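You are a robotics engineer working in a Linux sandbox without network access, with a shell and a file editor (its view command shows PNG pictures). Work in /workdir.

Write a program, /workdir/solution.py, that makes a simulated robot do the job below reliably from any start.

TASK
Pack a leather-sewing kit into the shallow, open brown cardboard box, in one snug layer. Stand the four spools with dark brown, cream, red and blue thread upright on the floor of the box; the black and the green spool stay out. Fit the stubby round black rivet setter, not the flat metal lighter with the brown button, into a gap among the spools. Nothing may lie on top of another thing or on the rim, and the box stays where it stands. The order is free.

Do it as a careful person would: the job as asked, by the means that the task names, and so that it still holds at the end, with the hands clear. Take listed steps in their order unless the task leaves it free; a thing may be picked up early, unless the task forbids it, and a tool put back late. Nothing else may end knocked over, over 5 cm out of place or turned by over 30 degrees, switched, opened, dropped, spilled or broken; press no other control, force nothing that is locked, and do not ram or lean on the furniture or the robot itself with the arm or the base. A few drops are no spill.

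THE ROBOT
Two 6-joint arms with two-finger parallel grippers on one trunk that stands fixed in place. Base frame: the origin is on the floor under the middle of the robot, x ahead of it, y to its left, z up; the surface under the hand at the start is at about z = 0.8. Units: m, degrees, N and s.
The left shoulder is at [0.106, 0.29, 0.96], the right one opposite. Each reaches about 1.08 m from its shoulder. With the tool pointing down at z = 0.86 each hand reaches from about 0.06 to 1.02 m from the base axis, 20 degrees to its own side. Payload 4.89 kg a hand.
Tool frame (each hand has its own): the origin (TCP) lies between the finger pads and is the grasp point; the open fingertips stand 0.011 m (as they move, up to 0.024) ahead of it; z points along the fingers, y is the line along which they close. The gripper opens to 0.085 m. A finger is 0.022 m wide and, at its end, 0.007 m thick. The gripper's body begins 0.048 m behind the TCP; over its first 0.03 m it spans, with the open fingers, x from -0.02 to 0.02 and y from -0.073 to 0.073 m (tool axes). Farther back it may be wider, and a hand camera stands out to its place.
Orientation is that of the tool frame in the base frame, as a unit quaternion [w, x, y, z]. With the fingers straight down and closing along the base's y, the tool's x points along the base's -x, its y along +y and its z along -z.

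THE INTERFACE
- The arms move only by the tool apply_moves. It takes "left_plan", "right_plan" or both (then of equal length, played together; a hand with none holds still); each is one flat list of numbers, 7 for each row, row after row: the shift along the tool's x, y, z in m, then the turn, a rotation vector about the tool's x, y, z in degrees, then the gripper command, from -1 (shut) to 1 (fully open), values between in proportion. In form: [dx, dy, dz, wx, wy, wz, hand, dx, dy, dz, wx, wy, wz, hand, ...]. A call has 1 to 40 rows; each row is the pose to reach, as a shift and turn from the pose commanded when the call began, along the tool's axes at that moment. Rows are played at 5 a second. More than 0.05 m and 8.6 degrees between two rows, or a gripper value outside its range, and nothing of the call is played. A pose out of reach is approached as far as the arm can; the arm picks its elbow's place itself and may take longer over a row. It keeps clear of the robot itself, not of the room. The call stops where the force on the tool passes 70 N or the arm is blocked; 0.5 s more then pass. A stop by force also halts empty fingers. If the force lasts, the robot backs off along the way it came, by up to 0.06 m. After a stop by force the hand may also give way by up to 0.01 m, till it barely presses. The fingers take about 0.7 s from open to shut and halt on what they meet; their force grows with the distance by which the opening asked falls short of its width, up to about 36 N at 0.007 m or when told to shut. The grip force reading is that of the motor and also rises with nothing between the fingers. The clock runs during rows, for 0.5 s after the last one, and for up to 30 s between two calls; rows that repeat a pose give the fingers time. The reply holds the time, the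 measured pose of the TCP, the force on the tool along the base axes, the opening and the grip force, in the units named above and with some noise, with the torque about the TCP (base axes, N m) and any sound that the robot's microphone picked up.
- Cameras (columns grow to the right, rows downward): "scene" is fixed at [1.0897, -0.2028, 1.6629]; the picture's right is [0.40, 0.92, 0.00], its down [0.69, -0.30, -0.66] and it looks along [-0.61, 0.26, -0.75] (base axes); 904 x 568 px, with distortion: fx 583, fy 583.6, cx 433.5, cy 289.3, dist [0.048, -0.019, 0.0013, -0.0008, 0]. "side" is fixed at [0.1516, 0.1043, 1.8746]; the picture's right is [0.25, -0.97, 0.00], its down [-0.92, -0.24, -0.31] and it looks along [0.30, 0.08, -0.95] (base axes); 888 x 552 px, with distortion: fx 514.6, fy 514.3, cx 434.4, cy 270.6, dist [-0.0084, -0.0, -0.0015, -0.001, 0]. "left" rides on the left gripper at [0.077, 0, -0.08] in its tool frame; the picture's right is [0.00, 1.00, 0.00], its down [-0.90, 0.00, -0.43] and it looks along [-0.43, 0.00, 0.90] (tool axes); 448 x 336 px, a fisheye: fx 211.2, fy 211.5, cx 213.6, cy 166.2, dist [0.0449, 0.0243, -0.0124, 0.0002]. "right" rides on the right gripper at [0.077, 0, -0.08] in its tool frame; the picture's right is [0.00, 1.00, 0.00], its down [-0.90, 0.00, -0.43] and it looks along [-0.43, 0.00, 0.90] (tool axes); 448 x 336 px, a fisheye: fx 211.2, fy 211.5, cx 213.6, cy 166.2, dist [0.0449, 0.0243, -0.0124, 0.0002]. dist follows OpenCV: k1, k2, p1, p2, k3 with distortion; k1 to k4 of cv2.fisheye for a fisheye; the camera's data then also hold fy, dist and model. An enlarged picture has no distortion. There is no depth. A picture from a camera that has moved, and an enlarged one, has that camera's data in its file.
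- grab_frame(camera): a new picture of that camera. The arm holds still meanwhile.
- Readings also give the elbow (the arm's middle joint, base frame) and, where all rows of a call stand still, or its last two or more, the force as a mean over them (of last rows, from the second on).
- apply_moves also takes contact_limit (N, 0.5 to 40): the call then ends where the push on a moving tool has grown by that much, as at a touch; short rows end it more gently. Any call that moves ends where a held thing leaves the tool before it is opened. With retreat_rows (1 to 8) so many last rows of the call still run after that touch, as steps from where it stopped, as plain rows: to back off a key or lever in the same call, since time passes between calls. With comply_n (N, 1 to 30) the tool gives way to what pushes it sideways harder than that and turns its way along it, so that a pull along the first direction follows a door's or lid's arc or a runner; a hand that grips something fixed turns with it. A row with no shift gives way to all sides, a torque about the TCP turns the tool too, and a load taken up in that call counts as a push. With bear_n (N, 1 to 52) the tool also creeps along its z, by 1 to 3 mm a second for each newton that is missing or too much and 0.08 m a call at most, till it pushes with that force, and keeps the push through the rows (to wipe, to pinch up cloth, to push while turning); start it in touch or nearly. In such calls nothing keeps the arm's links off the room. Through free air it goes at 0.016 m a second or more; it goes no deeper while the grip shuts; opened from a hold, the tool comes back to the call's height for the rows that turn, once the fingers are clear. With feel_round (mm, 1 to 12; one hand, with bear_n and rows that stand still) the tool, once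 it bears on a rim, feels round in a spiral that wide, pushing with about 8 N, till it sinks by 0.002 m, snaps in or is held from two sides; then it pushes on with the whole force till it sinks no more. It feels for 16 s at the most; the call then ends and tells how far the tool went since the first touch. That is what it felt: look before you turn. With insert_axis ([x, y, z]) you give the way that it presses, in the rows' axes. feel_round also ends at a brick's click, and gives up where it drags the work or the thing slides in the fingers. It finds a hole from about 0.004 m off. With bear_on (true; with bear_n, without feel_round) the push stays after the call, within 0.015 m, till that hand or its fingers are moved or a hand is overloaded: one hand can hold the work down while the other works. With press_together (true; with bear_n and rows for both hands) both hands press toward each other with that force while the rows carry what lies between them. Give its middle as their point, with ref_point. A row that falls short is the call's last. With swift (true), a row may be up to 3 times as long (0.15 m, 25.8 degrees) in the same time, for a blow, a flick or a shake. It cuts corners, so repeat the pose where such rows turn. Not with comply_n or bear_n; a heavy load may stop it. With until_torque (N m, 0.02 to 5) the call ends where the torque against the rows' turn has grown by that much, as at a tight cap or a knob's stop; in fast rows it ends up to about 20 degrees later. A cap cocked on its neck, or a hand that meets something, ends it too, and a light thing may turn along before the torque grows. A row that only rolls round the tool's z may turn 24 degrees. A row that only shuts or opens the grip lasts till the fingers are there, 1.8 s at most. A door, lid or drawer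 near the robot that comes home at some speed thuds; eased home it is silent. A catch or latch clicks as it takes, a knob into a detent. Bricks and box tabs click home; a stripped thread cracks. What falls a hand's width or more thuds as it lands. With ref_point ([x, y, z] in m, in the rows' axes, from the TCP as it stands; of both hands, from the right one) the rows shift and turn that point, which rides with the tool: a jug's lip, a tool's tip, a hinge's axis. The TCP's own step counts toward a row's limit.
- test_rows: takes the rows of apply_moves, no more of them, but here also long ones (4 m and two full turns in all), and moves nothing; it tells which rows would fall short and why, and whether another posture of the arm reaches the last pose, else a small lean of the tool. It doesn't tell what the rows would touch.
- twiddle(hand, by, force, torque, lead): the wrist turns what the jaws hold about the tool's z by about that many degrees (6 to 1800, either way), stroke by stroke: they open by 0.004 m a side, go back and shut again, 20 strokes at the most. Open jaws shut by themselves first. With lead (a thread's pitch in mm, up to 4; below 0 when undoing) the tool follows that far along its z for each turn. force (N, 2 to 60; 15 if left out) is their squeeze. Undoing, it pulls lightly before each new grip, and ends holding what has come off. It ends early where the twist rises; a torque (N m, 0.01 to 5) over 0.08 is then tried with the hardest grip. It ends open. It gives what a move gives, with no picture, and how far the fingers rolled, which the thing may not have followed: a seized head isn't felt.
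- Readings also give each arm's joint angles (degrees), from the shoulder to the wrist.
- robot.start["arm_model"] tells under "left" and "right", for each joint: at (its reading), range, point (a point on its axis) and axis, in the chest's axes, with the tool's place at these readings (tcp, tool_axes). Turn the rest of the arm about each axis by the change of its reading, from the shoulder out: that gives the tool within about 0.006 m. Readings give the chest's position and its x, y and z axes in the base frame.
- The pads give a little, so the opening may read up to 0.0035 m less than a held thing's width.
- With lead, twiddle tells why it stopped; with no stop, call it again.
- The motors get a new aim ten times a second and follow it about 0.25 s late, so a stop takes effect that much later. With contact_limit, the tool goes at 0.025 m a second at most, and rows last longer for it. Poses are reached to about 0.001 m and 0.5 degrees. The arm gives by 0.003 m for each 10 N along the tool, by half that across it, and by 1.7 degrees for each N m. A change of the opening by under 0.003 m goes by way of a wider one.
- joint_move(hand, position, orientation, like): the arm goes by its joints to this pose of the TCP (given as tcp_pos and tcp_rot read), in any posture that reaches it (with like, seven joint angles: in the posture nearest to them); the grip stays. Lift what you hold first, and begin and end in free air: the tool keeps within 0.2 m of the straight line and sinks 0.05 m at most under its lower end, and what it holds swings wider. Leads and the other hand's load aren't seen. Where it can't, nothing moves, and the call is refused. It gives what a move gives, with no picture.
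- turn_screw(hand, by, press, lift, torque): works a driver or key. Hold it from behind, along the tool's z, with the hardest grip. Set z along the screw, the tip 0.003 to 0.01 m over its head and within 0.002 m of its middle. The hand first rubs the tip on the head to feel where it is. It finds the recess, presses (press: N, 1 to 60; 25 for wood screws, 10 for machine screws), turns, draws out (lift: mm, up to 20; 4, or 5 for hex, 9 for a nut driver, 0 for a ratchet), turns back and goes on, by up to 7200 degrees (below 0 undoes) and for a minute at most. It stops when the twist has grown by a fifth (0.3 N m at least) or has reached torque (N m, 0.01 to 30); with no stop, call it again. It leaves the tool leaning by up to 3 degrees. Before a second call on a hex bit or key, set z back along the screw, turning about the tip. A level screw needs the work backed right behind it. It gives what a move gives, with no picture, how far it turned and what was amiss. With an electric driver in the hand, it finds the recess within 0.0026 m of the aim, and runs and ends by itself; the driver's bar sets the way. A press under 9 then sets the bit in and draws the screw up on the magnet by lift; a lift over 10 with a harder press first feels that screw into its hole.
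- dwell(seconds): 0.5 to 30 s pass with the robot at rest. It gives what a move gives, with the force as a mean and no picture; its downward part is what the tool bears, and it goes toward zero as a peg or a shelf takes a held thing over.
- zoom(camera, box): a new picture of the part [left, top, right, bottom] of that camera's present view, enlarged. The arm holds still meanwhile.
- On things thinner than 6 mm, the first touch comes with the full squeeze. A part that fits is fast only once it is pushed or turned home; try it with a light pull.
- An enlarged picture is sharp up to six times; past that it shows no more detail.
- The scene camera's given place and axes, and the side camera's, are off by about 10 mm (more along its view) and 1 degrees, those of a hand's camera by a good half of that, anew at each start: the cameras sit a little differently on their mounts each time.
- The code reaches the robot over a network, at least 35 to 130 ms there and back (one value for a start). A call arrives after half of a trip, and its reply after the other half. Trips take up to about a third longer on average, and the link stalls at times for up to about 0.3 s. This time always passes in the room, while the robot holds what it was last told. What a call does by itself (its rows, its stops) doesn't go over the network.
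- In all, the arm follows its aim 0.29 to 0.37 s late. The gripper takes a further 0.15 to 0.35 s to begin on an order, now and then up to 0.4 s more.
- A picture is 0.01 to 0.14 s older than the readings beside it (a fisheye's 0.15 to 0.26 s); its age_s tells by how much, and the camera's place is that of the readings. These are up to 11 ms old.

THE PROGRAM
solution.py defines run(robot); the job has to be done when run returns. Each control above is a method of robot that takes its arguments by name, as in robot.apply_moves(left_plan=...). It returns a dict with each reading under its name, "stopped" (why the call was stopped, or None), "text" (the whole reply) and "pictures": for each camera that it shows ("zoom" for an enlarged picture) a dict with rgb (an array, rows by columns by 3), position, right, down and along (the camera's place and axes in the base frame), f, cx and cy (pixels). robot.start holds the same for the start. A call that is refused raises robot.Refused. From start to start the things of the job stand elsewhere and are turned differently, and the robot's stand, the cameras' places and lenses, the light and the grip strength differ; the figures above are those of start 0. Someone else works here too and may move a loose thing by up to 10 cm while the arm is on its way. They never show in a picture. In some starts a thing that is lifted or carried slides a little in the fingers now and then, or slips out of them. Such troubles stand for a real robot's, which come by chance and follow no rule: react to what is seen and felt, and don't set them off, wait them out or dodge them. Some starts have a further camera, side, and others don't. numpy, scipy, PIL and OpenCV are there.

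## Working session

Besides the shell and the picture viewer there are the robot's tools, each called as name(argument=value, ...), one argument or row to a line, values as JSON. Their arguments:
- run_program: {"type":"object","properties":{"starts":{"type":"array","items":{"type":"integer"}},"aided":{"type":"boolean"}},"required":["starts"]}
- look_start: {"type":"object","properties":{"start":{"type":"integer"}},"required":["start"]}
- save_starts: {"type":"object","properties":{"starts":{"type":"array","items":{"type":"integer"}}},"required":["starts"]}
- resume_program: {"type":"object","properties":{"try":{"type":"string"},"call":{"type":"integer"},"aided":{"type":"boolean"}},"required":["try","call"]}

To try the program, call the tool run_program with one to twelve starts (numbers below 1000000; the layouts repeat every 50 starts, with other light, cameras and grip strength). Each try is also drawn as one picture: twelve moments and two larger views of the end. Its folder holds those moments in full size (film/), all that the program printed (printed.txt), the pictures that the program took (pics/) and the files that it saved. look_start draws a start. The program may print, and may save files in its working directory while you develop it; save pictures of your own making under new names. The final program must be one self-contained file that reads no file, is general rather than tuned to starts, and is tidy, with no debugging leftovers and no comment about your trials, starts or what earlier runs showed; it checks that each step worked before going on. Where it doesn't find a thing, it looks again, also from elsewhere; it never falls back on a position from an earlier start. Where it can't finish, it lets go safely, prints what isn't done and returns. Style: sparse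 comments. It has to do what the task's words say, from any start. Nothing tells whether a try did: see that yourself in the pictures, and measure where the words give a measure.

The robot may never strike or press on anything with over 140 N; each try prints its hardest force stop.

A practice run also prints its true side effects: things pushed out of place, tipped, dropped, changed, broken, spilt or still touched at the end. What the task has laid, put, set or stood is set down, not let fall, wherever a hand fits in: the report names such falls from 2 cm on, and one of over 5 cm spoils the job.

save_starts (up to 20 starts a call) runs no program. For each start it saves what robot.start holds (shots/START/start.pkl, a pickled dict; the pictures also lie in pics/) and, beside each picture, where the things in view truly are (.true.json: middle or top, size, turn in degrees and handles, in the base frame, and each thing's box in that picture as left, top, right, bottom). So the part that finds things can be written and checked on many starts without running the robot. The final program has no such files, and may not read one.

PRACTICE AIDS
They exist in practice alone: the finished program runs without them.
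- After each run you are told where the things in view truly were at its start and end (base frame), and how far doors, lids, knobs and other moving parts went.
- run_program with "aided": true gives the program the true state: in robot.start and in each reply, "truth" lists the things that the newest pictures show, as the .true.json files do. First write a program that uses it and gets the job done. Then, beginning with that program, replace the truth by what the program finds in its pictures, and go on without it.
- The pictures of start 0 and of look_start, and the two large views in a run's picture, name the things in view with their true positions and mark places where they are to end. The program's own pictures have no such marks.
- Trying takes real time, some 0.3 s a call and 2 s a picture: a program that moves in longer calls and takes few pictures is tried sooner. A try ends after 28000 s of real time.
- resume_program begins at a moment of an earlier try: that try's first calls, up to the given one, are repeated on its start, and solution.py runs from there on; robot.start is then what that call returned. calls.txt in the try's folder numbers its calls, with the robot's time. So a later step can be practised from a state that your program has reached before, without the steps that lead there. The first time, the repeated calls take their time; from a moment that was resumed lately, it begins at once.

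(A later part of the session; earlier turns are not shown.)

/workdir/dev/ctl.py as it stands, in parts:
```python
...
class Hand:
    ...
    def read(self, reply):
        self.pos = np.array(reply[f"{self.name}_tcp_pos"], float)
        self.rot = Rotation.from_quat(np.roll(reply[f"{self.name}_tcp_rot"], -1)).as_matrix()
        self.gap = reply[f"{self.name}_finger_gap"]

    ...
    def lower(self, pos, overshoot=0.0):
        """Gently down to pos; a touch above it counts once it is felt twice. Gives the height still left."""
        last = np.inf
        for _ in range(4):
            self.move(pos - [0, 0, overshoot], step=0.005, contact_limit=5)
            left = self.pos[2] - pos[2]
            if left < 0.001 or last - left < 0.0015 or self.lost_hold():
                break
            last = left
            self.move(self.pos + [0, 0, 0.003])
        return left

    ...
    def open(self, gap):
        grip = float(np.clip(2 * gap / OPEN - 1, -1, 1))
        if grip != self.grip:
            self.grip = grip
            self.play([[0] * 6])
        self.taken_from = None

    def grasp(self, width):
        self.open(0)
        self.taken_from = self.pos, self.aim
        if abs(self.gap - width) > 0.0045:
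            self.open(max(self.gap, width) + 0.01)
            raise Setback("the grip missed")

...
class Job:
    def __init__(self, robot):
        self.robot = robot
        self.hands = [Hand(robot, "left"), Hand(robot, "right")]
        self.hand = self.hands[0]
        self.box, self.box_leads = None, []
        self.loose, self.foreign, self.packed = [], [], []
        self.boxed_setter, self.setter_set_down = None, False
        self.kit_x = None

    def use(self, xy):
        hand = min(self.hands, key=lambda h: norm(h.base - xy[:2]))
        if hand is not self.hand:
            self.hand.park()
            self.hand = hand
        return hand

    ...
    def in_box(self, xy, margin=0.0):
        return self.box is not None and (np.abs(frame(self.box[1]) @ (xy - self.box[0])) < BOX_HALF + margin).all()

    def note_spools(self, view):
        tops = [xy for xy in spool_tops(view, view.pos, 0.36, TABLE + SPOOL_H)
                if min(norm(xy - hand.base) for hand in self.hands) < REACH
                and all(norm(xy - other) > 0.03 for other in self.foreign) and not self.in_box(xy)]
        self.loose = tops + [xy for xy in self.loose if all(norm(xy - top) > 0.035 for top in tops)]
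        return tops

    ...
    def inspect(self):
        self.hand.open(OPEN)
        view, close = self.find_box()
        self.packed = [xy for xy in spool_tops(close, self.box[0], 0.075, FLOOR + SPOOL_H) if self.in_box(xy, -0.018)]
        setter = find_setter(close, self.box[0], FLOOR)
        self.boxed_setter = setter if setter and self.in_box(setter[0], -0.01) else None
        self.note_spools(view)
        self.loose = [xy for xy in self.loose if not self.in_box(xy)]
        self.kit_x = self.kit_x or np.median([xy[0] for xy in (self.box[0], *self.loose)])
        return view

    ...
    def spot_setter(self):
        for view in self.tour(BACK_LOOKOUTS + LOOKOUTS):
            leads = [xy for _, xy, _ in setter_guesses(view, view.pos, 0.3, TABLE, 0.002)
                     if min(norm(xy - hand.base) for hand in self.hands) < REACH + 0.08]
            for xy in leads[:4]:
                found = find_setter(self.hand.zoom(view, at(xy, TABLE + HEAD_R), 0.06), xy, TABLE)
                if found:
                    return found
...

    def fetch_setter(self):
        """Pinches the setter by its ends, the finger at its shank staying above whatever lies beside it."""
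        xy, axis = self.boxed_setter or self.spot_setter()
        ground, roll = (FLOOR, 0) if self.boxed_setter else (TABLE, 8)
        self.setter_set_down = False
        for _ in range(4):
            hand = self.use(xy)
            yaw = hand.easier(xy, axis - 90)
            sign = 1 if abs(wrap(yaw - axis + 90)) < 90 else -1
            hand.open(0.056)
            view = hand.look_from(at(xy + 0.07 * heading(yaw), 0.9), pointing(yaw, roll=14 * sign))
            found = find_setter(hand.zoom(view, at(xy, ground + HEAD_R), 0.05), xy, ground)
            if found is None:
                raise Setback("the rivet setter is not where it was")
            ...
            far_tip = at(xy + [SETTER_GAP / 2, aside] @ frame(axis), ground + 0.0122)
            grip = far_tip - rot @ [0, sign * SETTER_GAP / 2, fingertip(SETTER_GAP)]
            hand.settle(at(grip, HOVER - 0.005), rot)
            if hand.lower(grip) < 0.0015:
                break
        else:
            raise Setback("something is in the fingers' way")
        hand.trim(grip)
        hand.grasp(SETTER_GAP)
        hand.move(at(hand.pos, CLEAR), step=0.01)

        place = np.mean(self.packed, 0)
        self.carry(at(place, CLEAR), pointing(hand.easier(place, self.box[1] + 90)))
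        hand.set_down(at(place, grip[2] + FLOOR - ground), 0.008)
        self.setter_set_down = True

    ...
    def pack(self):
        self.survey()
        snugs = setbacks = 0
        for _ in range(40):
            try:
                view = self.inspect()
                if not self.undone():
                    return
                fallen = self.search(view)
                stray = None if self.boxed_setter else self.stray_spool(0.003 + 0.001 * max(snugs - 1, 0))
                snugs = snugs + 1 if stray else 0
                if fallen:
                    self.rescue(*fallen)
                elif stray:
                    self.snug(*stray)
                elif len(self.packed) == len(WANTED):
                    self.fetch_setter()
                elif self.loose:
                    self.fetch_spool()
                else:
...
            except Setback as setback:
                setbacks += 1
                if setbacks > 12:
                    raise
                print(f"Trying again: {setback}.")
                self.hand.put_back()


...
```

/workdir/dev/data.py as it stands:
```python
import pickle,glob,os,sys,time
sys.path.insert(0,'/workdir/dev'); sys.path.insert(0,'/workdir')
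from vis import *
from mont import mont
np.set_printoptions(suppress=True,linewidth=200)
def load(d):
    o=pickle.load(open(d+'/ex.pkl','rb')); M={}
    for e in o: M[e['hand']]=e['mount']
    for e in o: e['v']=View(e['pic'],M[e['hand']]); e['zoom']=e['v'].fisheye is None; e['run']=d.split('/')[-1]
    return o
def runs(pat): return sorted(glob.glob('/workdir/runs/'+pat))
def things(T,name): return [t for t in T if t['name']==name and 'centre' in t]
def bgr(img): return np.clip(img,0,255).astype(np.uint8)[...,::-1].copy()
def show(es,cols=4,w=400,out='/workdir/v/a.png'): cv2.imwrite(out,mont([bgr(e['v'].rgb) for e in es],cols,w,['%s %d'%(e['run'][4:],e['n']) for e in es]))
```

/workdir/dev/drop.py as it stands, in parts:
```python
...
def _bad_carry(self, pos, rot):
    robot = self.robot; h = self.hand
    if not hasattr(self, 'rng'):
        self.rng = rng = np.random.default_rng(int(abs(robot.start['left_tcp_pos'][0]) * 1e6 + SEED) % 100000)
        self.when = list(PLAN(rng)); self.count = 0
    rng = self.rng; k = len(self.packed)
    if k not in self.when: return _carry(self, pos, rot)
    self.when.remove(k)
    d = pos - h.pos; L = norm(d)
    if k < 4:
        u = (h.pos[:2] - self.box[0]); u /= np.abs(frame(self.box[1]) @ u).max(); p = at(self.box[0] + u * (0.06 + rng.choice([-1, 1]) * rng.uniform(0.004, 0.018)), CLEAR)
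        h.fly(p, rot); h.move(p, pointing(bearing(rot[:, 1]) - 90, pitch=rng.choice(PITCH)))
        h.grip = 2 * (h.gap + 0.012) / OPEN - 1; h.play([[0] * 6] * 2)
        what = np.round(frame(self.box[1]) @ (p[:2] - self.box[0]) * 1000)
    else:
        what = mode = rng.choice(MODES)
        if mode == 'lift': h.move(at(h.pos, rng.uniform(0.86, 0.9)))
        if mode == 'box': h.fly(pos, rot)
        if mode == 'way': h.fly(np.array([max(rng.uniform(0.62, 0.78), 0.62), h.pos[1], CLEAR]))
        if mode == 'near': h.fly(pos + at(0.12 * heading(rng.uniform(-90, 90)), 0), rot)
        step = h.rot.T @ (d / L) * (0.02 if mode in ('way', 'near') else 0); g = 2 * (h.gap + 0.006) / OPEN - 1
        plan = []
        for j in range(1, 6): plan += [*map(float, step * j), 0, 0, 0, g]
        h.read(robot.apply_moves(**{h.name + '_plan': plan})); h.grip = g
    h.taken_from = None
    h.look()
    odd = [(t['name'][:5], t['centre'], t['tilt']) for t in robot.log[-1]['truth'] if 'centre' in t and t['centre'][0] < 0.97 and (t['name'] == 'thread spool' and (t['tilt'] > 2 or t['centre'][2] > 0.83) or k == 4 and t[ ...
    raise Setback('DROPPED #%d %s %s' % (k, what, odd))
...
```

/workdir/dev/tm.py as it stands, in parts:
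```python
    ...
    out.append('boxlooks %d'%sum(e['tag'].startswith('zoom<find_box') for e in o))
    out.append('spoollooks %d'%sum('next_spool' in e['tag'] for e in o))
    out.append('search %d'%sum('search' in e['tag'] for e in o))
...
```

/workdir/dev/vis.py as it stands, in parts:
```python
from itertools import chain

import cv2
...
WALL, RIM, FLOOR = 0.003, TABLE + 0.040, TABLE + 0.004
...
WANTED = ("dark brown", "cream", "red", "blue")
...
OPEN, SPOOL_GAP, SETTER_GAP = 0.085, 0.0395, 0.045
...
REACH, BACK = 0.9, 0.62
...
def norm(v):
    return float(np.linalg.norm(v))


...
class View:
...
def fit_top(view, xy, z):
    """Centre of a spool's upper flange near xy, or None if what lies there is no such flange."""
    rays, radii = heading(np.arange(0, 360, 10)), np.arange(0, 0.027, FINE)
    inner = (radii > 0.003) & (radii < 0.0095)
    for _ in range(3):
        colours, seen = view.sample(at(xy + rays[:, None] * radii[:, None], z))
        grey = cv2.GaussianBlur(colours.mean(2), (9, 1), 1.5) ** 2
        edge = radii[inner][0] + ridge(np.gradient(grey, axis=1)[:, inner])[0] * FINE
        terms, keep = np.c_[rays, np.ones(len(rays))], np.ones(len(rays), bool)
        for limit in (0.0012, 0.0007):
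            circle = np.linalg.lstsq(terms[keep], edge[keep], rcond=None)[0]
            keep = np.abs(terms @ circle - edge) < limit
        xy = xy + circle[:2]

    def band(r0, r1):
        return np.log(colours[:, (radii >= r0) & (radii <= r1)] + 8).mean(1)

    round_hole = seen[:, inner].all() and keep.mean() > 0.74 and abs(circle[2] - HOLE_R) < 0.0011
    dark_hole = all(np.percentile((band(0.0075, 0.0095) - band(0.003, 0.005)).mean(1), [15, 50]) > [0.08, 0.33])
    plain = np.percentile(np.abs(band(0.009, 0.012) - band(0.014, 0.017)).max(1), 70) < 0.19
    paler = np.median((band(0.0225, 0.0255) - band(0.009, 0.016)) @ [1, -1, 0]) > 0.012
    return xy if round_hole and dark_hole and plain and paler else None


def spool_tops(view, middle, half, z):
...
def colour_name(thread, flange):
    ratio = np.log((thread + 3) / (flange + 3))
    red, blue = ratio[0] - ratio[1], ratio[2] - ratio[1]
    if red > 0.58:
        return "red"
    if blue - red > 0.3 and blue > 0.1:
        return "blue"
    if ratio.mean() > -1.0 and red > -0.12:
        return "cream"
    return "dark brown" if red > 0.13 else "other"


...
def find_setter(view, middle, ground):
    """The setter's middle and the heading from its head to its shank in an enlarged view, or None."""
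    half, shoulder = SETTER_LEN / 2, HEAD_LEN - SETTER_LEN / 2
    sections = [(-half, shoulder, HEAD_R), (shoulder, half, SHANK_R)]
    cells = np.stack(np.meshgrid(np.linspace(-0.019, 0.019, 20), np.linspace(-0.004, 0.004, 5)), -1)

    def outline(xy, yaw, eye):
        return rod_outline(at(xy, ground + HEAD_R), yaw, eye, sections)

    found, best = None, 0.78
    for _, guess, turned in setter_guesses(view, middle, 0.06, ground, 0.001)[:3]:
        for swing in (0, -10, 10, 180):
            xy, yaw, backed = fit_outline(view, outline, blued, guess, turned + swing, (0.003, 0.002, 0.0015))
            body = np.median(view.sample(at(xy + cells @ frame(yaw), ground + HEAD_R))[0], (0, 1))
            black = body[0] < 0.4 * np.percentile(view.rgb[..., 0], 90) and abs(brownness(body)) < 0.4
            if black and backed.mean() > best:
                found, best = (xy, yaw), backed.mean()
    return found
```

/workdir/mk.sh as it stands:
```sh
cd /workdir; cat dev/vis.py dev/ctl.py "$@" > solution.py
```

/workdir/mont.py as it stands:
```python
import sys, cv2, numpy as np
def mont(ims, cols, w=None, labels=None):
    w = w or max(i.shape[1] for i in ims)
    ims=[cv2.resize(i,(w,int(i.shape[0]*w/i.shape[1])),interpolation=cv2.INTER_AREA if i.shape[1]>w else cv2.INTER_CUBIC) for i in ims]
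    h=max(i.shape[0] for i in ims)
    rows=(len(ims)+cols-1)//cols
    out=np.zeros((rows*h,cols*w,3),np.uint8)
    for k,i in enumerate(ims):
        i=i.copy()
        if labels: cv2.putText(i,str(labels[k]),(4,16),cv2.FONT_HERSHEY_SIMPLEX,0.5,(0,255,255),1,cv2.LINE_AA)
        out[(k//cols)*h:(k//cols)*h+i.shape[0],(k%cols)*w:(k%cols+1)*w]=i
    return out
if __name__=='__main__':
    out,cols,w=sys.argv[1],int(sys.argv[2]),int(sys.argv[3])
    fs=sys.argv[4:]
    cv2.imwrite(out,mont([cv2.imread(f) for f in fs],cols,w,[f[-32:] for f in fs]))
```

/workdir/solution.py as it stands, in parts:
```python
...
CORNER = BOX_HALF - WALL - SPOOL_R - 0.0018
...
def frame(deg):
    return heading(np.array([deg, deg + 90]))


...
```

View /workdir/v/a.png

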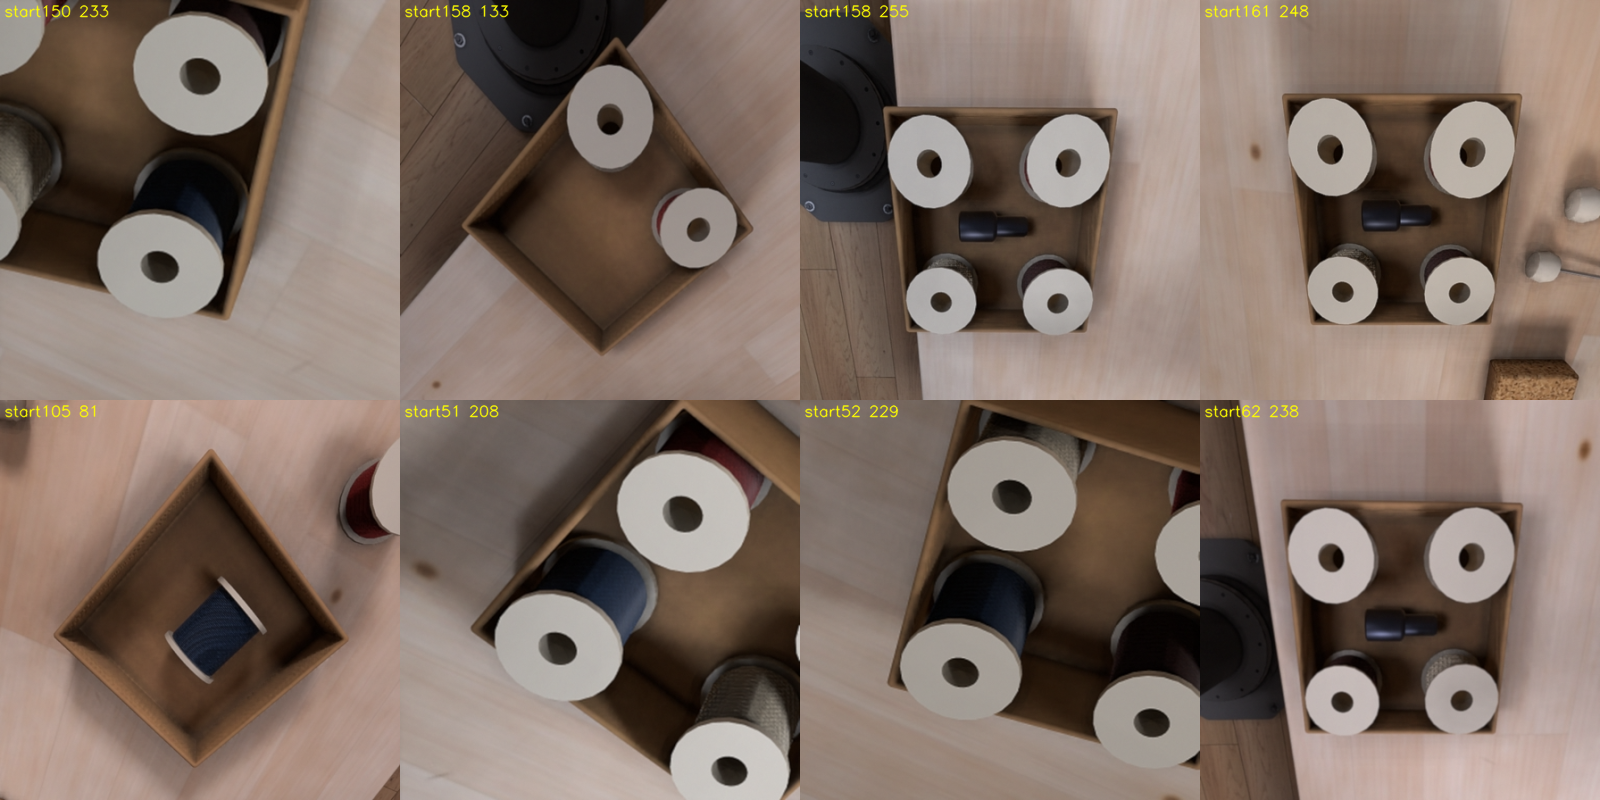

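```bash
cd /workdir && cat > dev/tq4.py <<'E'
from data import *
import vis,inspect
src=inspect.getsource(vis.fit_top)
src=src[:src.index('    paler')]+'''    d=band(0.0225, 0.0255) - band(0.009, 0.016)
    if round_hole and dark_hole and plain: OUT.append([*xy,np.median(d@[1,-1,0]),np.median(d.mean(1)),np.median(np.abs(d).max(1)),keep.mean(),circle[2]*1000,np.percentile((band(0.0075, 0.0095) - band(0.003, 0.005)).mean(1),50), np.median((band(0.003,0.005)-band(0.009,0.016))@[1,0,-1])]); return xy
'''
vis.OUT=OUT=[]; exec(src,vis.__dict__)
P=[];N=[]
for d in sum((runs(p) for p in sys.argv[1:]),[]):
    o=load(d); allS=[np.array(t['centre']) for e in o for t in things(e['truth'],'thread spool')]
    for e in o:
        v=e['v']
        if e['zoom'] or 'carry' in e['tag']: continue
        if not('survey' in e['tag'] or 'next_spool' in e['tag'] or e['n']%2): continue
        S=[np.array(t['centre']) for t in things(e['truth'],'thread spool')]
        OUT.clear(); vis.spool_tops(v,v.pos,0.36,0.847)
        for r in OUT:
            if any(norm(r[:2]-c[:2])<0.008 and c[2]<0.825 for c in S): P.append(r)
            elif all(norm(r[:2]-c[:2])>0.03 for c in allS) and r[0]<0.95: N.append(r+[e['n'],int(d[-3:].strip('t'))])
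P=np.array(P);N=np.array(N)
print('x y paler bright dist keep r step holebrown')
print(len(P)); print(np.round(np.percentile(P,[0,1,5,50,95,100],axis=0),3)); print(np.round(P[np.argsort(P[:,2])][:10],3))
print(len(N)); print(np.round(N[np.argsort(-N[:,2])][:25],3))
E
python3 dev/tq4.py '020*' '019*' '014*'
```

```text
x y paler bright dist keep r step holebrown
624
[[ 0.293 -0.546  0.01  -0.91   0.056  0.75   5.842  0.394 -0.007]
 [ 0.301 -0.487  0.026 -0.672  0.075  0.806  6.091  0.545  0.011]
 [ 0.315 -0.432  0.038 -0.563  0.104  0.889  6.296  0.663  0.025]
 [ 0.444  0.062  0.062 -0.189  0.24   1.     6.515  0.98   0.08 ]
 [ 0.578  0.406  0.114 -0.003  0.677  1.     6.652  1.451  0.164]
 [ 1.112  0.544  0.208  0.267  1.017  1.     6.98   1.984  0.402]]
[[ 0.316 -0.402  0.01   0.232  0.6    1.     6.462  0.789  0.074]
 [ 0.316 -0.402  0.018 -0.059  0.284  1.     6.561  0.933  0.083]
 [ 0.315 -0.401  0.019  0.206  0.575  1.     6.471  0.812  0.083]
 [ 0.615 -0.319  0.025 -0.192  0.212  0.806  6.562  0.772  0.037]
 [ 0.315 -0.4    0.025 -0.278  0.289  1.     6.495  0.813  0.067]
 [ 0.293 -0.131  0.025 -0.91   0.949  1.     6.509  1.072  0.075]
 [ 0.316 -0.402  0.026 -0.279  0.304  1.     6.494  1.093  0.068]
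 [ 0.421 -0.43   0.026 -0.148  0.171  1.     6.585  1.426  0.131]
 [ 0.316 -0.402  0.027 -0.294  0.309  1.     6.579  0.888  0.067]
 [ 0.345 -0.433  0.028 -0.075  0.125  1.     6.535  0.957  0.064]]
5
[[  0.812   0.118   0.015  -0.021   0.093   0.778   5.762   1.055  -0.12  507.    111.   ]
 [  0.812   0.112   0.015   0.009   0.095   0.75    6.495   0.938  -0.062 313.    111.   ]
 [  0.661   0.274   0.008  -0.16    0.293   0.75    5.513   0.354  -0.039   8.    111.   ]
 [  0.813   0.112   0.007  -0.      0.096   0.806   6.48    1.033  -0.065 339.    111.   ]
 [  0.516  -0.073  -0.007   0.121   0.242   0.75    5.648   1.016  -0.183 259.    107.   ]]
```

```bash
cd /workdir && python3 - <<'E'
def edit(path,pairs):
    s=open(path).read()
    for a,b in pairs:
        assert s.count(a)==1,(s.count(a),a)
        s=s.replace(a,b)
    open(path,'w').write(s)
edit('dev/vis.py',[
("    return xy if round_hole and dark_hole and plain and paler else None","    return xy if round_hole and dark_hole and plain and (paler or keep.mean() > 0.95) else None"),
('''    if ratio.mean() > -1.0 and red > -0.12:
        return "cream"
    return "dark brown" if red > 0.13 else "other"
''','''    if red > 0.13 and ratio.mean() < -0.95:
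        return "dark brown"
    return "cream" if ratio.mean() > -1.4 and red > -0.12 else "other"
'''),
("found, best = None, 0.78","found, best = None, 0.75"),
("from itertools import chain\n",'''"""Packs four spools and a rivet setter into a cardboard box, guided by the two hand cameras."""
from itertools import chain
'''),
])
edit('dev/ctl.py',[
("        self.boxed_setter, self.setter_set_down = None, False\n","        self.boxed_setter, self.setter_taken, self.setter_set_down = None, False, False\n"),
("        setter = find_setter(close, self.box[0], FLOOR)\n","        setter = self.setter_taken and find_setter(close, self.box[0], FLOOR)\n"),
('''                     if min(norm(xy - hand.base) for hand in self.hands) < REACH + 0.08]
''','''                     if self.distance(xy) < REACH + 0.08 and not self.in_box(xy)]
'''),
('''                if found:
                    return found
''','''                if found and not self.in_box(found[0]):
                    return found
'''),
('''                if min(norm(xy - hand.base) for hand in self.hands) < REACH
                and all(norm(xy - other) > 0.03 for other in self.foreign) and not self.in_box(xy)]
''','''                if self.distance(xy) < REACH and not self.in_box(xy)
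                and all(norm(xy - other) > 0.03 for other in self.foreign)]
'''),
('''    def use(self, xy):
''','''    def distance(self, xy):
        return min(norm(xy - hand.base) for hand in self.hands)

    def use(self, xy):
'''),
('''        hand.grasp(SETTER_GAP)
''','''        hand.grasp(SETTER_GAP)
        self.setter_taken, self.setter_set_down, self.boxed_setter = True, False, None
'''),
("        self.setter_set_down = False\n        for _ in range(4):","        for _ in range(4):"),
("elif len(self.packed) == len(WANTED):","elif len(self.packed) >= len(WANTED):"),
])
E
sh mk.sh; sed -n '/^class Job/,$p' solution.py
```

```text
class Job:
    def __init__(self, robot):
        self.robot = robot
        self.hands = [Hand(robot, "left"), Hand(robot, "right")]
        self.hand = self.hands[0]
        self.box, self.box_leads = None, []
        self.loose, self.foreign, self.packed = [], [], []
        self.boxed_setter, self.setter_taken, self.setter_set_down = None, False, False
        self.kit_x = None

    def distance(self, xy):
        return min(norm(xy - hand.base) for hand in self.hands)

    def use(self, xy):
        hand = min(self.hands, key=lambda h: norm(h.base - xy[:2]))
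        if hand is not self.hand:
            self.hand.park()
            self.hand = hand
        return hand

    # ---- looking

    def survey(self):
        """Each hand calibrates its camera on the wood grain; the same views show box and spools."""
        for hand in self.hands:
            hand.park()
        for hand in self.hands:
            self.use(hand.base)
            views = []
            for shift in (0, 0.05):
                for x, y, z, yaw, pitch in SURVEY:
                    pos = np.array([x, (y + shift) * hand.side, z])
                    views.append(hand.look_from(pos, pointing(yaw * hand.side, pitch=pitch)))
                hand.mount, agreeing = calibrate(views)
                if agreeing > 200:
                    break
            for view in views:
                self.note_spools(view)
                self.box_leads += box_guesses(view)

    def tour(self, lookouts):
        """Views of the bench from one lookout after another."""
        for x, y, z, yaw in lookouts:
            hand = self.use(np.array([x, y]))
            hand.open(OPEN)
            yield hand.look_from(np.array([x, y, z]), pointing(yaw))

    def lookouts(self):
        return sorted(LOOKOUTS, key=lambda lookout: lookout[1] * self.hand.side < 0)

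    def in_box(self, xy, margin=0.0):
        return self.box is not None and (np.abs(frame(self.box[1]) @ (xy - self.box[0])) < BOX_HALF + margin).all()

    def note_spools(self, view):
        tops = [xy for xy in spool_tops(view, view.pos, 0.36, TABLE + SPOOL_H)
                if self.distance(xy) < REACH and not self.in_box(xy)
                and all(norm(xy - other) > 0.03 for other in self.foreign)]
        self.loose = tops + [xy for xy in self.loose if all(norm(xy - top) > 0.035 for top in tops)]
        return tops

    def find_box(self):
        """Measures the box from above and gives that enlarged view."""
        lookouts = self.tour(self.lookouts())
        leads = self.box_leads if self.box is None else [(1, *self.box)]
        for _ in range(14):
            while not leads:
                view = next(lookouts, None)
                if view is None:
                    raise Impasse("the box is not to be seen")
                leads = box_guesses(view)
            _, xy, yaw = max(leads, key=lambda lead: lead[0])
            hand = self.hand if norm(xy - self.hand.base) < REACH - 0.05 else self.use(xy)
            facing = hand.easier(xy, bearing(hand.aim[:, 1]) - 90)
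            view = hand.look_from(at(xy + 0.047 * heading(facing), 0.97), pointing(facing))
            close = hand.zoom(view, at(xy, RIM), 0.095)
            found, yaw, sides = max((fit_box(close, xy, yaw + k) for k in (0, 90)), key=lambda fit: fit[2].sum())
            if sides.mean() > 0.6 and np.sort(sides)[1] > 0.5:
                self.box = found, yaw
                return view, close
            leads = [lead for lead in leads + box_guesses(view) if norm(lead[1] - xy) > 0.008]
        raise Impasse("the box is not to be seen")

    def inspect(self):
        self.hand.open(OPEN)
        view, close = self.find_box()
        self.packed = [xy for xy in spool_tops(close, self.box[0], 0.075, FLOOR + SPOOL_H) if self.in_box(xy, -0.018)]
        setter = self.setter_taken and find_setter(close, self.box[0], FLOOR)
        self.boxed_setter = setter if setter and self.in_box(setter[0], -0.01) else None
        self.note_spools(view)
        self.loose = [xy for xy in self.loose if not self.in_box(xy)]
        self.kit_x = self.kit_x or np.median([xy[0] for xy in (self.box[0], *self.loose)])
        return view

    def corners(self):
        return self.box[0] + (np.array([[1, 1], [1, -1], [-1, 1], [-1, -1]]) * CORNER) @ frame(self.box[1])

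    def free_corners(self, spools):
        corners = list(self.corners())
        for xy in sorted(spools, key=lambda xy: min(norm(xy - c) for c in corners)):
            corners.pop(int(np.argmin([norm(xy - c) for c in corners])))
        return corners

    def obstacles(self, xy):
        """Walls and standing spools, but for one that stands at xy."""
        walls = box_outline(*self.box, at(self.box[0], 1))[0]
        spools = [s for s in self.loose + self.foreign + self.packed if norm(s - xy) > 0.02]
        return [(*p[:2], 0.003) for p in walls] + [(*s, SPOOL_R) for s in spools]

    # ---- spools

    def next_spool(self):
        """Brings a hand to rest over a wanted spool; gives its place and the corner it is to fill."""
        height = HOVER
        for _ in range(10):
            if not self.loose:
                break
            xy = min(self.loose, key=lambda s: norm(s - self.hand.pos[:2]) + (s[1] * self.hand.side < 0))
            hand = self.use(xy)
            corner = max(self.free_corners(self.packed), key=lambda c: norm(c - xy))
            wish, obstacles = hand.easier(xy, bearing(corner - self.box[0]) + 90), self.obstacles(xy)
            yaw = max((hand.easier(xy, wish + d) for d in np.arange(0, 180, 15)),
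                      key=lambda y: min(room(xy, y, 0.047, obstacles), 0.015) - abs(wrap(y - wish)) * 1e-5)
            hand.open(0.065)
            hand.fly(at(xy, max(height, CLEAR)), pointing(yaw))
            hand.settle(at(xy, height), step=0.02)
            view = hand.look()
            self.loose = [s for s in self.loose if norm(s - xy) > 0.02]
            top = next((top for top in self.note_spools(view) if norm(top - xy) < 0.02), None)
            if top is None:
                if any(norm(top - xy) < 0.02 for top in self.note_spools(hand.look_from(at(xy, 1.06), hand.aim))):
                    height += 0.03
            elif norm(top - xy) < 0.008:
                self.loose = [s for s in self.loose if s is not top]
                if thread_colour(view, top) in WANTED:
                    return top, corner
                self.foreign.append(top)
        raise Setback("no spool could be made out from close by")

    def carry(self, pos, rot):
        """Takes what is held to a pose over the box and checks that the box is still there."""
        hand = self.hand
        try:
            hand.fly(pos, rot, step=0.03)
            hand.settle(pos, rot)
        finally:
            if not hand.holds():
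                raise Setback("it slipped out of the fingers")
        xy, yaw, sides = fit_box(hand.zoom(hand.look(), at(self.box[0], RIM), 0.08), *self.box, (0.004, 0.003))
        if min(sides[::2].max(), sides[1::2].max()) < 0.25 or norm(xy - self.box[0]) > 0.005:
            raise Setback("the box is not where it was")

    def fetch_spool(self):
        xy, corner = self.next_spool()
        hand, grip_z = self.hand, SPOOL_H - 0.028 + fingertip(2 * SPOOL_R)
        hand.settle(at(xy, HOVER - 0.005))
        hand.pick(at(xy, TABLE + grip_z), SPOOL_GAP)
        hand.rise(CLEAR)
        diagonal = bearing(corner - self.box[0])
        place = self.box[0] + 0.02 * heading(diagonal)
        self.carry(at(place, CLEAR), pointing(hand.easier(place, diagonal + 90)))
        hand.set_down(at(place, FLOOR + grip_z), 0.028)

    def stray_spool(self, tolerance):
        """A packed spool that is not yet in its corner, with that corner."""
        for k, xy in enumerate(self.packed):
            corner = min(self.free_corners(self.packed[:k] + self.packed[k + 1:]), key=lambda c: norm(c - xy))
            if (np.abs(frame(self.box[1]) @ (xy - self.box[0])) < CORNER - tolerance).any():
                return xy, corner
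        return None

    def snug(self, xy, corner):
        """Moves a spool into a corner by its top flange, with the fingers above the rim."""
        hand, z = self.hand, RIM + 0.0025 + fingertip(2 * SPOOL_R)
        others = [(*s, SPOOL_R) for s in self.packed if norm(s - xy) > 0.02]
        wish = hand.easier(xy, bearing(corner - self.box[0]) + 90)
        yaw = max((hand.easier(xy, wish + d) for d in np.arange(0, 180, 15)),
                  key=lambda y: min(room(xy, y, 0.037, others), room(corner, y, 0.037, others), 0.008)
                  - abs(wrap(y - wish)) * 1e-5)
        hand.open(0.054)
        hand.fly(at(xy, CLEAR), pointing(yaw))
        hand.settle(at(xy, HOVER))
        hand.pick(at(xy, z), SPOOL_GAP, leeway=0.003)
        hand.taken_from = None
        hand.move(at(xy, z + 0.003))
        hand.settle(at(corner, z + 0.003), step=0.005)
        hand.lower(at(corner, z), overshoot=0.003)
        hand.release()

    # ---- fallen spools

    def search(self, view):
        """Looks on till all spools are accounted for; gives place and heading of a fallen one if that shows first."""
        views = chain([view], self.tour(self.lookouts()))
        while len(self.packed + self.loose) < len(WANTED) and (view := next(views, None)):
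            self.note_spools(view)
            for xy, _ in lying_spools(view, self.hand.pos, 0.2, 0.47)[:4]:
                if fallen := self.zoom_on_fallen(view, xy):
                    return fallen
        return None

    def zoom_on_fallen(self, view, xy):
        return next(iter(lying_spools(self.hand.zoom(view, at(xy, LYING_Z), 0.065), xy, 0.024, 0.58)), None)

    def measure_fallen(self, xy, axis):
        hand, facing = self.hand, self.hand.easier(xy, axis)
        hand.open(OPEN)
        fallen = self.zoom_on_fallen(hand.look_from(at(xy + 0.05 * heading(facing), 0.95), pointing(facing)), xy)
        if not fallen:
            raise Setback("the fallen spool is not where it was")
        return fallen

    def shift_fallen(self, xy, axis):
        """Lays a fallen spool in the clear with its top outward, and gives that place."""
        hand, obstacles, outward = self.hand, np.array(self.obstacles(xy)), 90 * self.hand.side
        spots = [np.array([self.kit_x, y * hand.side]) for y in np.arange(0.1, 0.66, 0.02)]
        spot = max(spots, key=lambda s: min(np.hypot(*(obstacles[:, :2] - s).T).min(), 0.2) - 0.01 * norm(s - xy))
        # A spool topples away from what it strikes.
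        top = toward(axis, bearing(xy - min(obstacles[:, :2], key=lambda p: norm(p - xy))))
        grips = [(swing, width) for swing, width in ((0, SPOOL_GAP), (180, SPOOL_GAP), (90, SPOOL_H), (270, SPOOL_H))
                 if room(xy, top + swing, width / 2 + 0.018, obstacles) > 0]
        if not grips:
            raise Impasse("there is no room for the fingers beside a fallen spool")
        swing, width = min(grips, key=lambda grip: max(abs(hand.twist(xy, top + grip[0])),
                                                       abs(hand.twist(spot, outward + grip[0]))))
        z = LYING_Z + fingertip(width) - 0.008
        hand.open(width + 0.01)
        hand.settle(at(xy, HOVER), pointing(top + swing))
        hand.pick(at(xy, z), width)
        hand.fly(at(spot, CLEAR), pointing(outward + swing), step=0.03)
        hand.set_down(at(spot, z), 0.03)
        return spot

    def stand_up(self, xy, axis):
        """Grips a lying spool with the hand leaning outward, and leans it over inward."""
        hand = self.hand
        before, after = (pointing(toward(axis, -90 * hand.side), pitch=pitch) for pitch in (-38, 48))
        grip = at(xy, LYING_Z) - 0.011 * before[:, 2]
        hand.open(0.065)
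        hand.settle(at(grip, HOVER), before)
        hand.pick(grip, SPOOL_GAP)
        hand.rise(TABLE + 0.055)
        grip = at(xy, TABLE + SPOOL_H / 2) - 0.011 * after[:, 2]
        hand.move(at(grip, hand.pos[2]), after)
        hand.set_down(grip, 0.015)
        self.loose.append(xy)

    def rescue(self, xy, axis):
        self.use(xy)
        spot = self.shift_fallen(*self.measure_fallen(xy, axis))
        self.stand_up(*self.measure_fallen(spot, 90))

    # ---- setter

    def spot_setter(self):
        for view in self.tour(BACK_LOOKOUTS + LOOKOUTS):
            leads = [xy for _, xy, _ in setter_guesses(view, view.pos, 0.3, TABLE, 0.002)
                     if self.distance(xy) < REACH + 0.08 and not self.in_box(xy)]
            for xy in leads[:4]:
                found = find_setter(self.hand.zoom(view, at(xy, TABLE + HEAD_R), 0.06), xy, TABLE)
                if found and not self.in_box(found[0]):
                    return found
        raise Impasse("the rivet setter is not to be seen")

    def fetch_setter(self):
        """Pinches the setter by its ends, the finger at its shank staying above whatever lies beside it."""
        xy, axis = self.boxed_setter or self.spot_setter()
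        ground, roll = (FLOOR, 0) if self.boxed_setter else (TABLE, 8)
        for _ in range(4):
            hand = self.use(xy)
            yaw = hand.easier(xy, axis - 90)
            sign = 1 if abs(wrap(yaw - axis + 90)) < 90 else -1
            hand.open(0.056)
            view = hand.look_from(at(xy + 0.07 * heading(yaw), 0.9), pointing(yaw, roll=14 * sign))
            found = find_setter(hand.zoom(view, at(xy, ground + HEAD_R), 0.05), xy, ground)
            if found is None:
                raise Setback("the rivet setter is not where it was")
            steady, (xy, axis) = norm(found[0] - xy) < 0.005 and abs(wrap(found[1] - axis)) < 10, found
            if steady:
                break
        else:
            raise Setback("the rivet setter did not hold still")

        rot = pointing(axis - 90 * sign, roll=roll * sign)
        for aside in (0, 0.005, -0.005):
            far_tip = at(xy + [SETTER_GAP / 2, aside] @ frame(axis), ground + 0.0122)
            grip = far_tip - rot @ [0, sign * SETTER_GAP / 2, fingertip(SETTER_GAP)]
            hand.settle(at(grip, HOVER - 0.005), rot)
            if hand.lower(grip) < 0.0015:
                break
        else:
            raise Setback("something is in the fingers' way")
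        hand.trim(grip)
        hand.grasp(SETTER_GAP)
        self.setter_taken, self.setter_set_down, self.boxed_setter = True, False, None
        hand.move(at(hand.pos, CLEAR), step=0.01)

        place = np.mean(self.packed, 0)
        self.carry(at(place, CLEAR), pointing(hand.easier(place, self.box[1] + 90)))
        hand.set_down(at(place, grip[2] + FLOOR - ground), 0.008)
        self.setter_set_down = True

    # ---- the whole

    def setter_done(self):
        """A setter that fell into the box is set down anew, if the fingers fit in there."""
        if self.boxed_setter is None:
            return False
        xy, axis = self.boxed_setter
        return self.setter_set_down or room(xy, axis + 90, 0.04, self.obstacles(xy)) < 0

    def undone(self):
        spools = len(WANTED) - len(self.packed)
        return [f"{spools} of the spools"] * (spools > 0) + ["the rivet setter"] * (not self.setter_done())

    def pack(self):
        self.survey()
        snugs = setbacks = 0
        for _ in range(40):
            try:
                view = self.inspect()
                if not self.undone():
                    return
                fallen = self.search(view)
                stray = None if self.boxed_setter else self.stray_spool(0.003 + 0.001 * max(snugs - 1, 0))
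                snugs = snugs + 1 if stray else 0
                if fallen:
                    self.rescue(*fallen)
                elif stray:
                    self.snug(*stray)
                elif len(self.packed) >= len(WANTED):
                    self.fetch_setter()
                elif self.loose:
                    self.fetch_spool()
                else:
                    raise Impasse("a spool is not to be seen")
            except Setback as setback:
                setbacks += 1
                if setbacks > 12:
                    raise
                print(f"Trying again: {setback}.")
                self.hand.put_back()


def run(robot):
    job = Job(robot)
    for stage in (job.pack, lambda: job.hand.put_back(), lambda: job.hand.park()):
        try:
            stage()
        except (Impasse, Setback, robot.Refused) as reason:
            print(f"Giving up: {reason}.")
    print(f"Not packed: {' and '.join(job.undone())}." if job.undone() else "The kit is packed.")
```

```bash
cd /workdir && for f in runs/01[0-9]*/log.txt runs/020*/log.txt; do grep -E "lower<set_down<fetch_setter|lower<.*fetch_setter.*rivet" $f | tail -1 | grep -oE "gap [0-9.]+|rivet \[[^]]*\] tilt[0-9]+" | tr '\n' ' '; echo; done | sort | uniq -c | sort -k7 | awk '{print}' | head -70; echo; grep -hE "lower<set_down<fetch_spool" runs/01[4-9]*/log.txt runs/020*/log.txt | grep -oE "thread\[-?[0-9], -?[0-9], [0-9]+\]" | awk -F', ' '{print $3}' | sort -n | uniq -c
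```

```text
     15 
      1 gap 0.0563 rivet [1, -1, 18] tilt90 
      1 gap 0.044 rivet [0, 0, 19] tilt91 
      1 gap 0.0439 rivet [0, -1, 19] tilt92 
      1 gap 0.0444 rivet [1, 0, 20] tilt92 
      1 gap 0.0442 rivet [0, 0, 20] tilt93 
      1 gap 0.0445 rivet [-1, 0, 20] tilt94 
      1 gap 0.0442 rivet [1, 0, 20] tilt96 
      1 gap 0.0443 rivet [2, 0, 20] tilt96 
      1 gap 0.0441 rivet [1, -1, 20] tilt97 
      1 gap 0.0445 rivet [1, 0, 20] tilt97 
      1 gap 0.0446 rivet [3, 0, 20] tilt97 
      1 gap 0.0447 rivet [0, 0, 20] tilt97 
      1 gap 0.0442 rivet [1, 0, 20] tilt98 
      1 gap 0.0444 rivet [-1, 0, 20] tilt98 
      1 gap 0.0444 rivet [0, 0, 20] tilt98 
      1 gap 0.0444 rivet [1, 0, 20] tilt98 
      1 gap 0.0445 rivet [0, 0, 20] tilt98 
      1 gap 0.0446 rivet [0, 0, 20] tilt98 
      1 gap 0.0448 rivet [-1, 0, 20] tilt98 
      1 gap 0.0444 rivet [2, 0, 21] tilt95 
      1 gap 0.0445 rivet [1, 0, 21] tilt95 
      1 gap 0.0444 rivet [1, 0, 21] tilt96 
      1 gap 0.0446 rivet [0, 0, 21] tilt96 
      1 gap 0.0446 rivet [1, -1, 21] tilt96 
      1 gap 0.0444 rivet [0, 0, 21] tilt97 
      1 gap 0.0445 rivet [1, 0, 21] tilt97 
      1 gap 0.0447 rivet [0, 0, 21] tilt97 
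      1 gap 0.044 rivet [0, 0, 21] tilt98 
      1 gap 0.0442 rivet [-1, 0, 21] tilt98 
      1 gap 0.0443 rivet [2, 0, 21] tilt98 
      1 gap 0.0444 rivet [-1, -1, 21] tilt98 
      1 gap 0.0444 rivet [-1, 0, 21] tilt98 
      1 gap 0.0444 rivet [-2, 0, 21] tilt98 
      1 gap 0.0444 rivet [2, 1, 21] tilt98 
      1 gap 0.0445 rivet [1, 0, 21] tilt98 
      1 gap 0.0445 rivet [2, 0, 21] tilt98 
      1 gap 0.0446 rivet [1, 0, 21] tilt98 
      1 gap 0.0447 rivet [-2, -1, 21] tilt98 
      1 gap 0.0448 rivet [0, -1, 21] tilt98 
      2 gap 0.0444 rivet [0, 0, 21] tilt98 
      2 gap 0.0444 rivet [2, 0, 21] tilt98 
      2 gap 0.0444 rivet [3, 0, 21] tilt98 
      1 gap 0.0445 rivet [1, 0, 21] tilt99 
      1 gap 0.0444 rivet [0, 0, 22] tilt96 
      1 gap 0.0447 rivet [-1, 0, 22] tilt96 
      1 gap 0.0443 rivet [-1, -1, 22] tilt97 
      1 gap 0.0445 rivet [-1, 0, 22] tilt98 
      1 gap 0.0562 rivet [0, 1, 40] tilt90 
      1 gap 0.0562 rivet [0, 4, 44] tilt90 

      1 15]
     11 16]
     53 17]
     39 18]
     10 19]
      3 20]
```

```bash
cd /workdir && python3 - <<'E'
def edit(path,pairs):
    s=open(path).read()
    for a,b in pairs:
        assert s.count(a)==1,(s.count(a),a)
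        s=s.replace(a,b)
    open(path,'w').write(s)
edit('dev/ctl.py',[
("grip[2] + FLOOR - ground), 0.008)","grip[2] + FLOOR - ground), 0.018)"),
('"""Measures the box from above and gives that enlarged view."""','"""Measures the box from above; gives that view and its enlargement."""'),
('''    def inspect(self):
''','''    def inspect(self):
        """Takes stock of what is in the box."""
'''),
('''    def corners(self):
        return self.box[0] + (np.array([[1, 1], [1, -1], [-1, 1], [-1, -1]]) * CORNER) @ frame(self.box[1])

    def free_corners(self, spools):
        corners = list(self.corners())
''','''    def free_corners(self, spools):
        corners = list(self.box[0] + (np.array([[1, 1], [1, -1], [-1, 1], [-1, -1]]) * CORNER) @ frame(self.box[1]))
'''),
])
E
sh mk.sh; python3 -c "
import ast;src=open('/workdir/solution.py').read();ast.parse(src);print(len(src.splitlines()), max(map(len,src.splitlines())))
import re
names=set(re.findall(r'def (\w+)',src))|set(re.findall(r'\b[A-Z][A-Z_]+\b',src))
print([n for n in names if len(re.findall(r'\b'+n+r'\b',src))<2])"; grep -n "open(\|truth\|pickle" solution.py | grep -v "hand.open\|self.open\|def open"
```

```text
963 119
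['BORDER_REPLICATE', 'TM_CCOEFF_NORMED', 'TCP', 'INTER_CUBIC']
```

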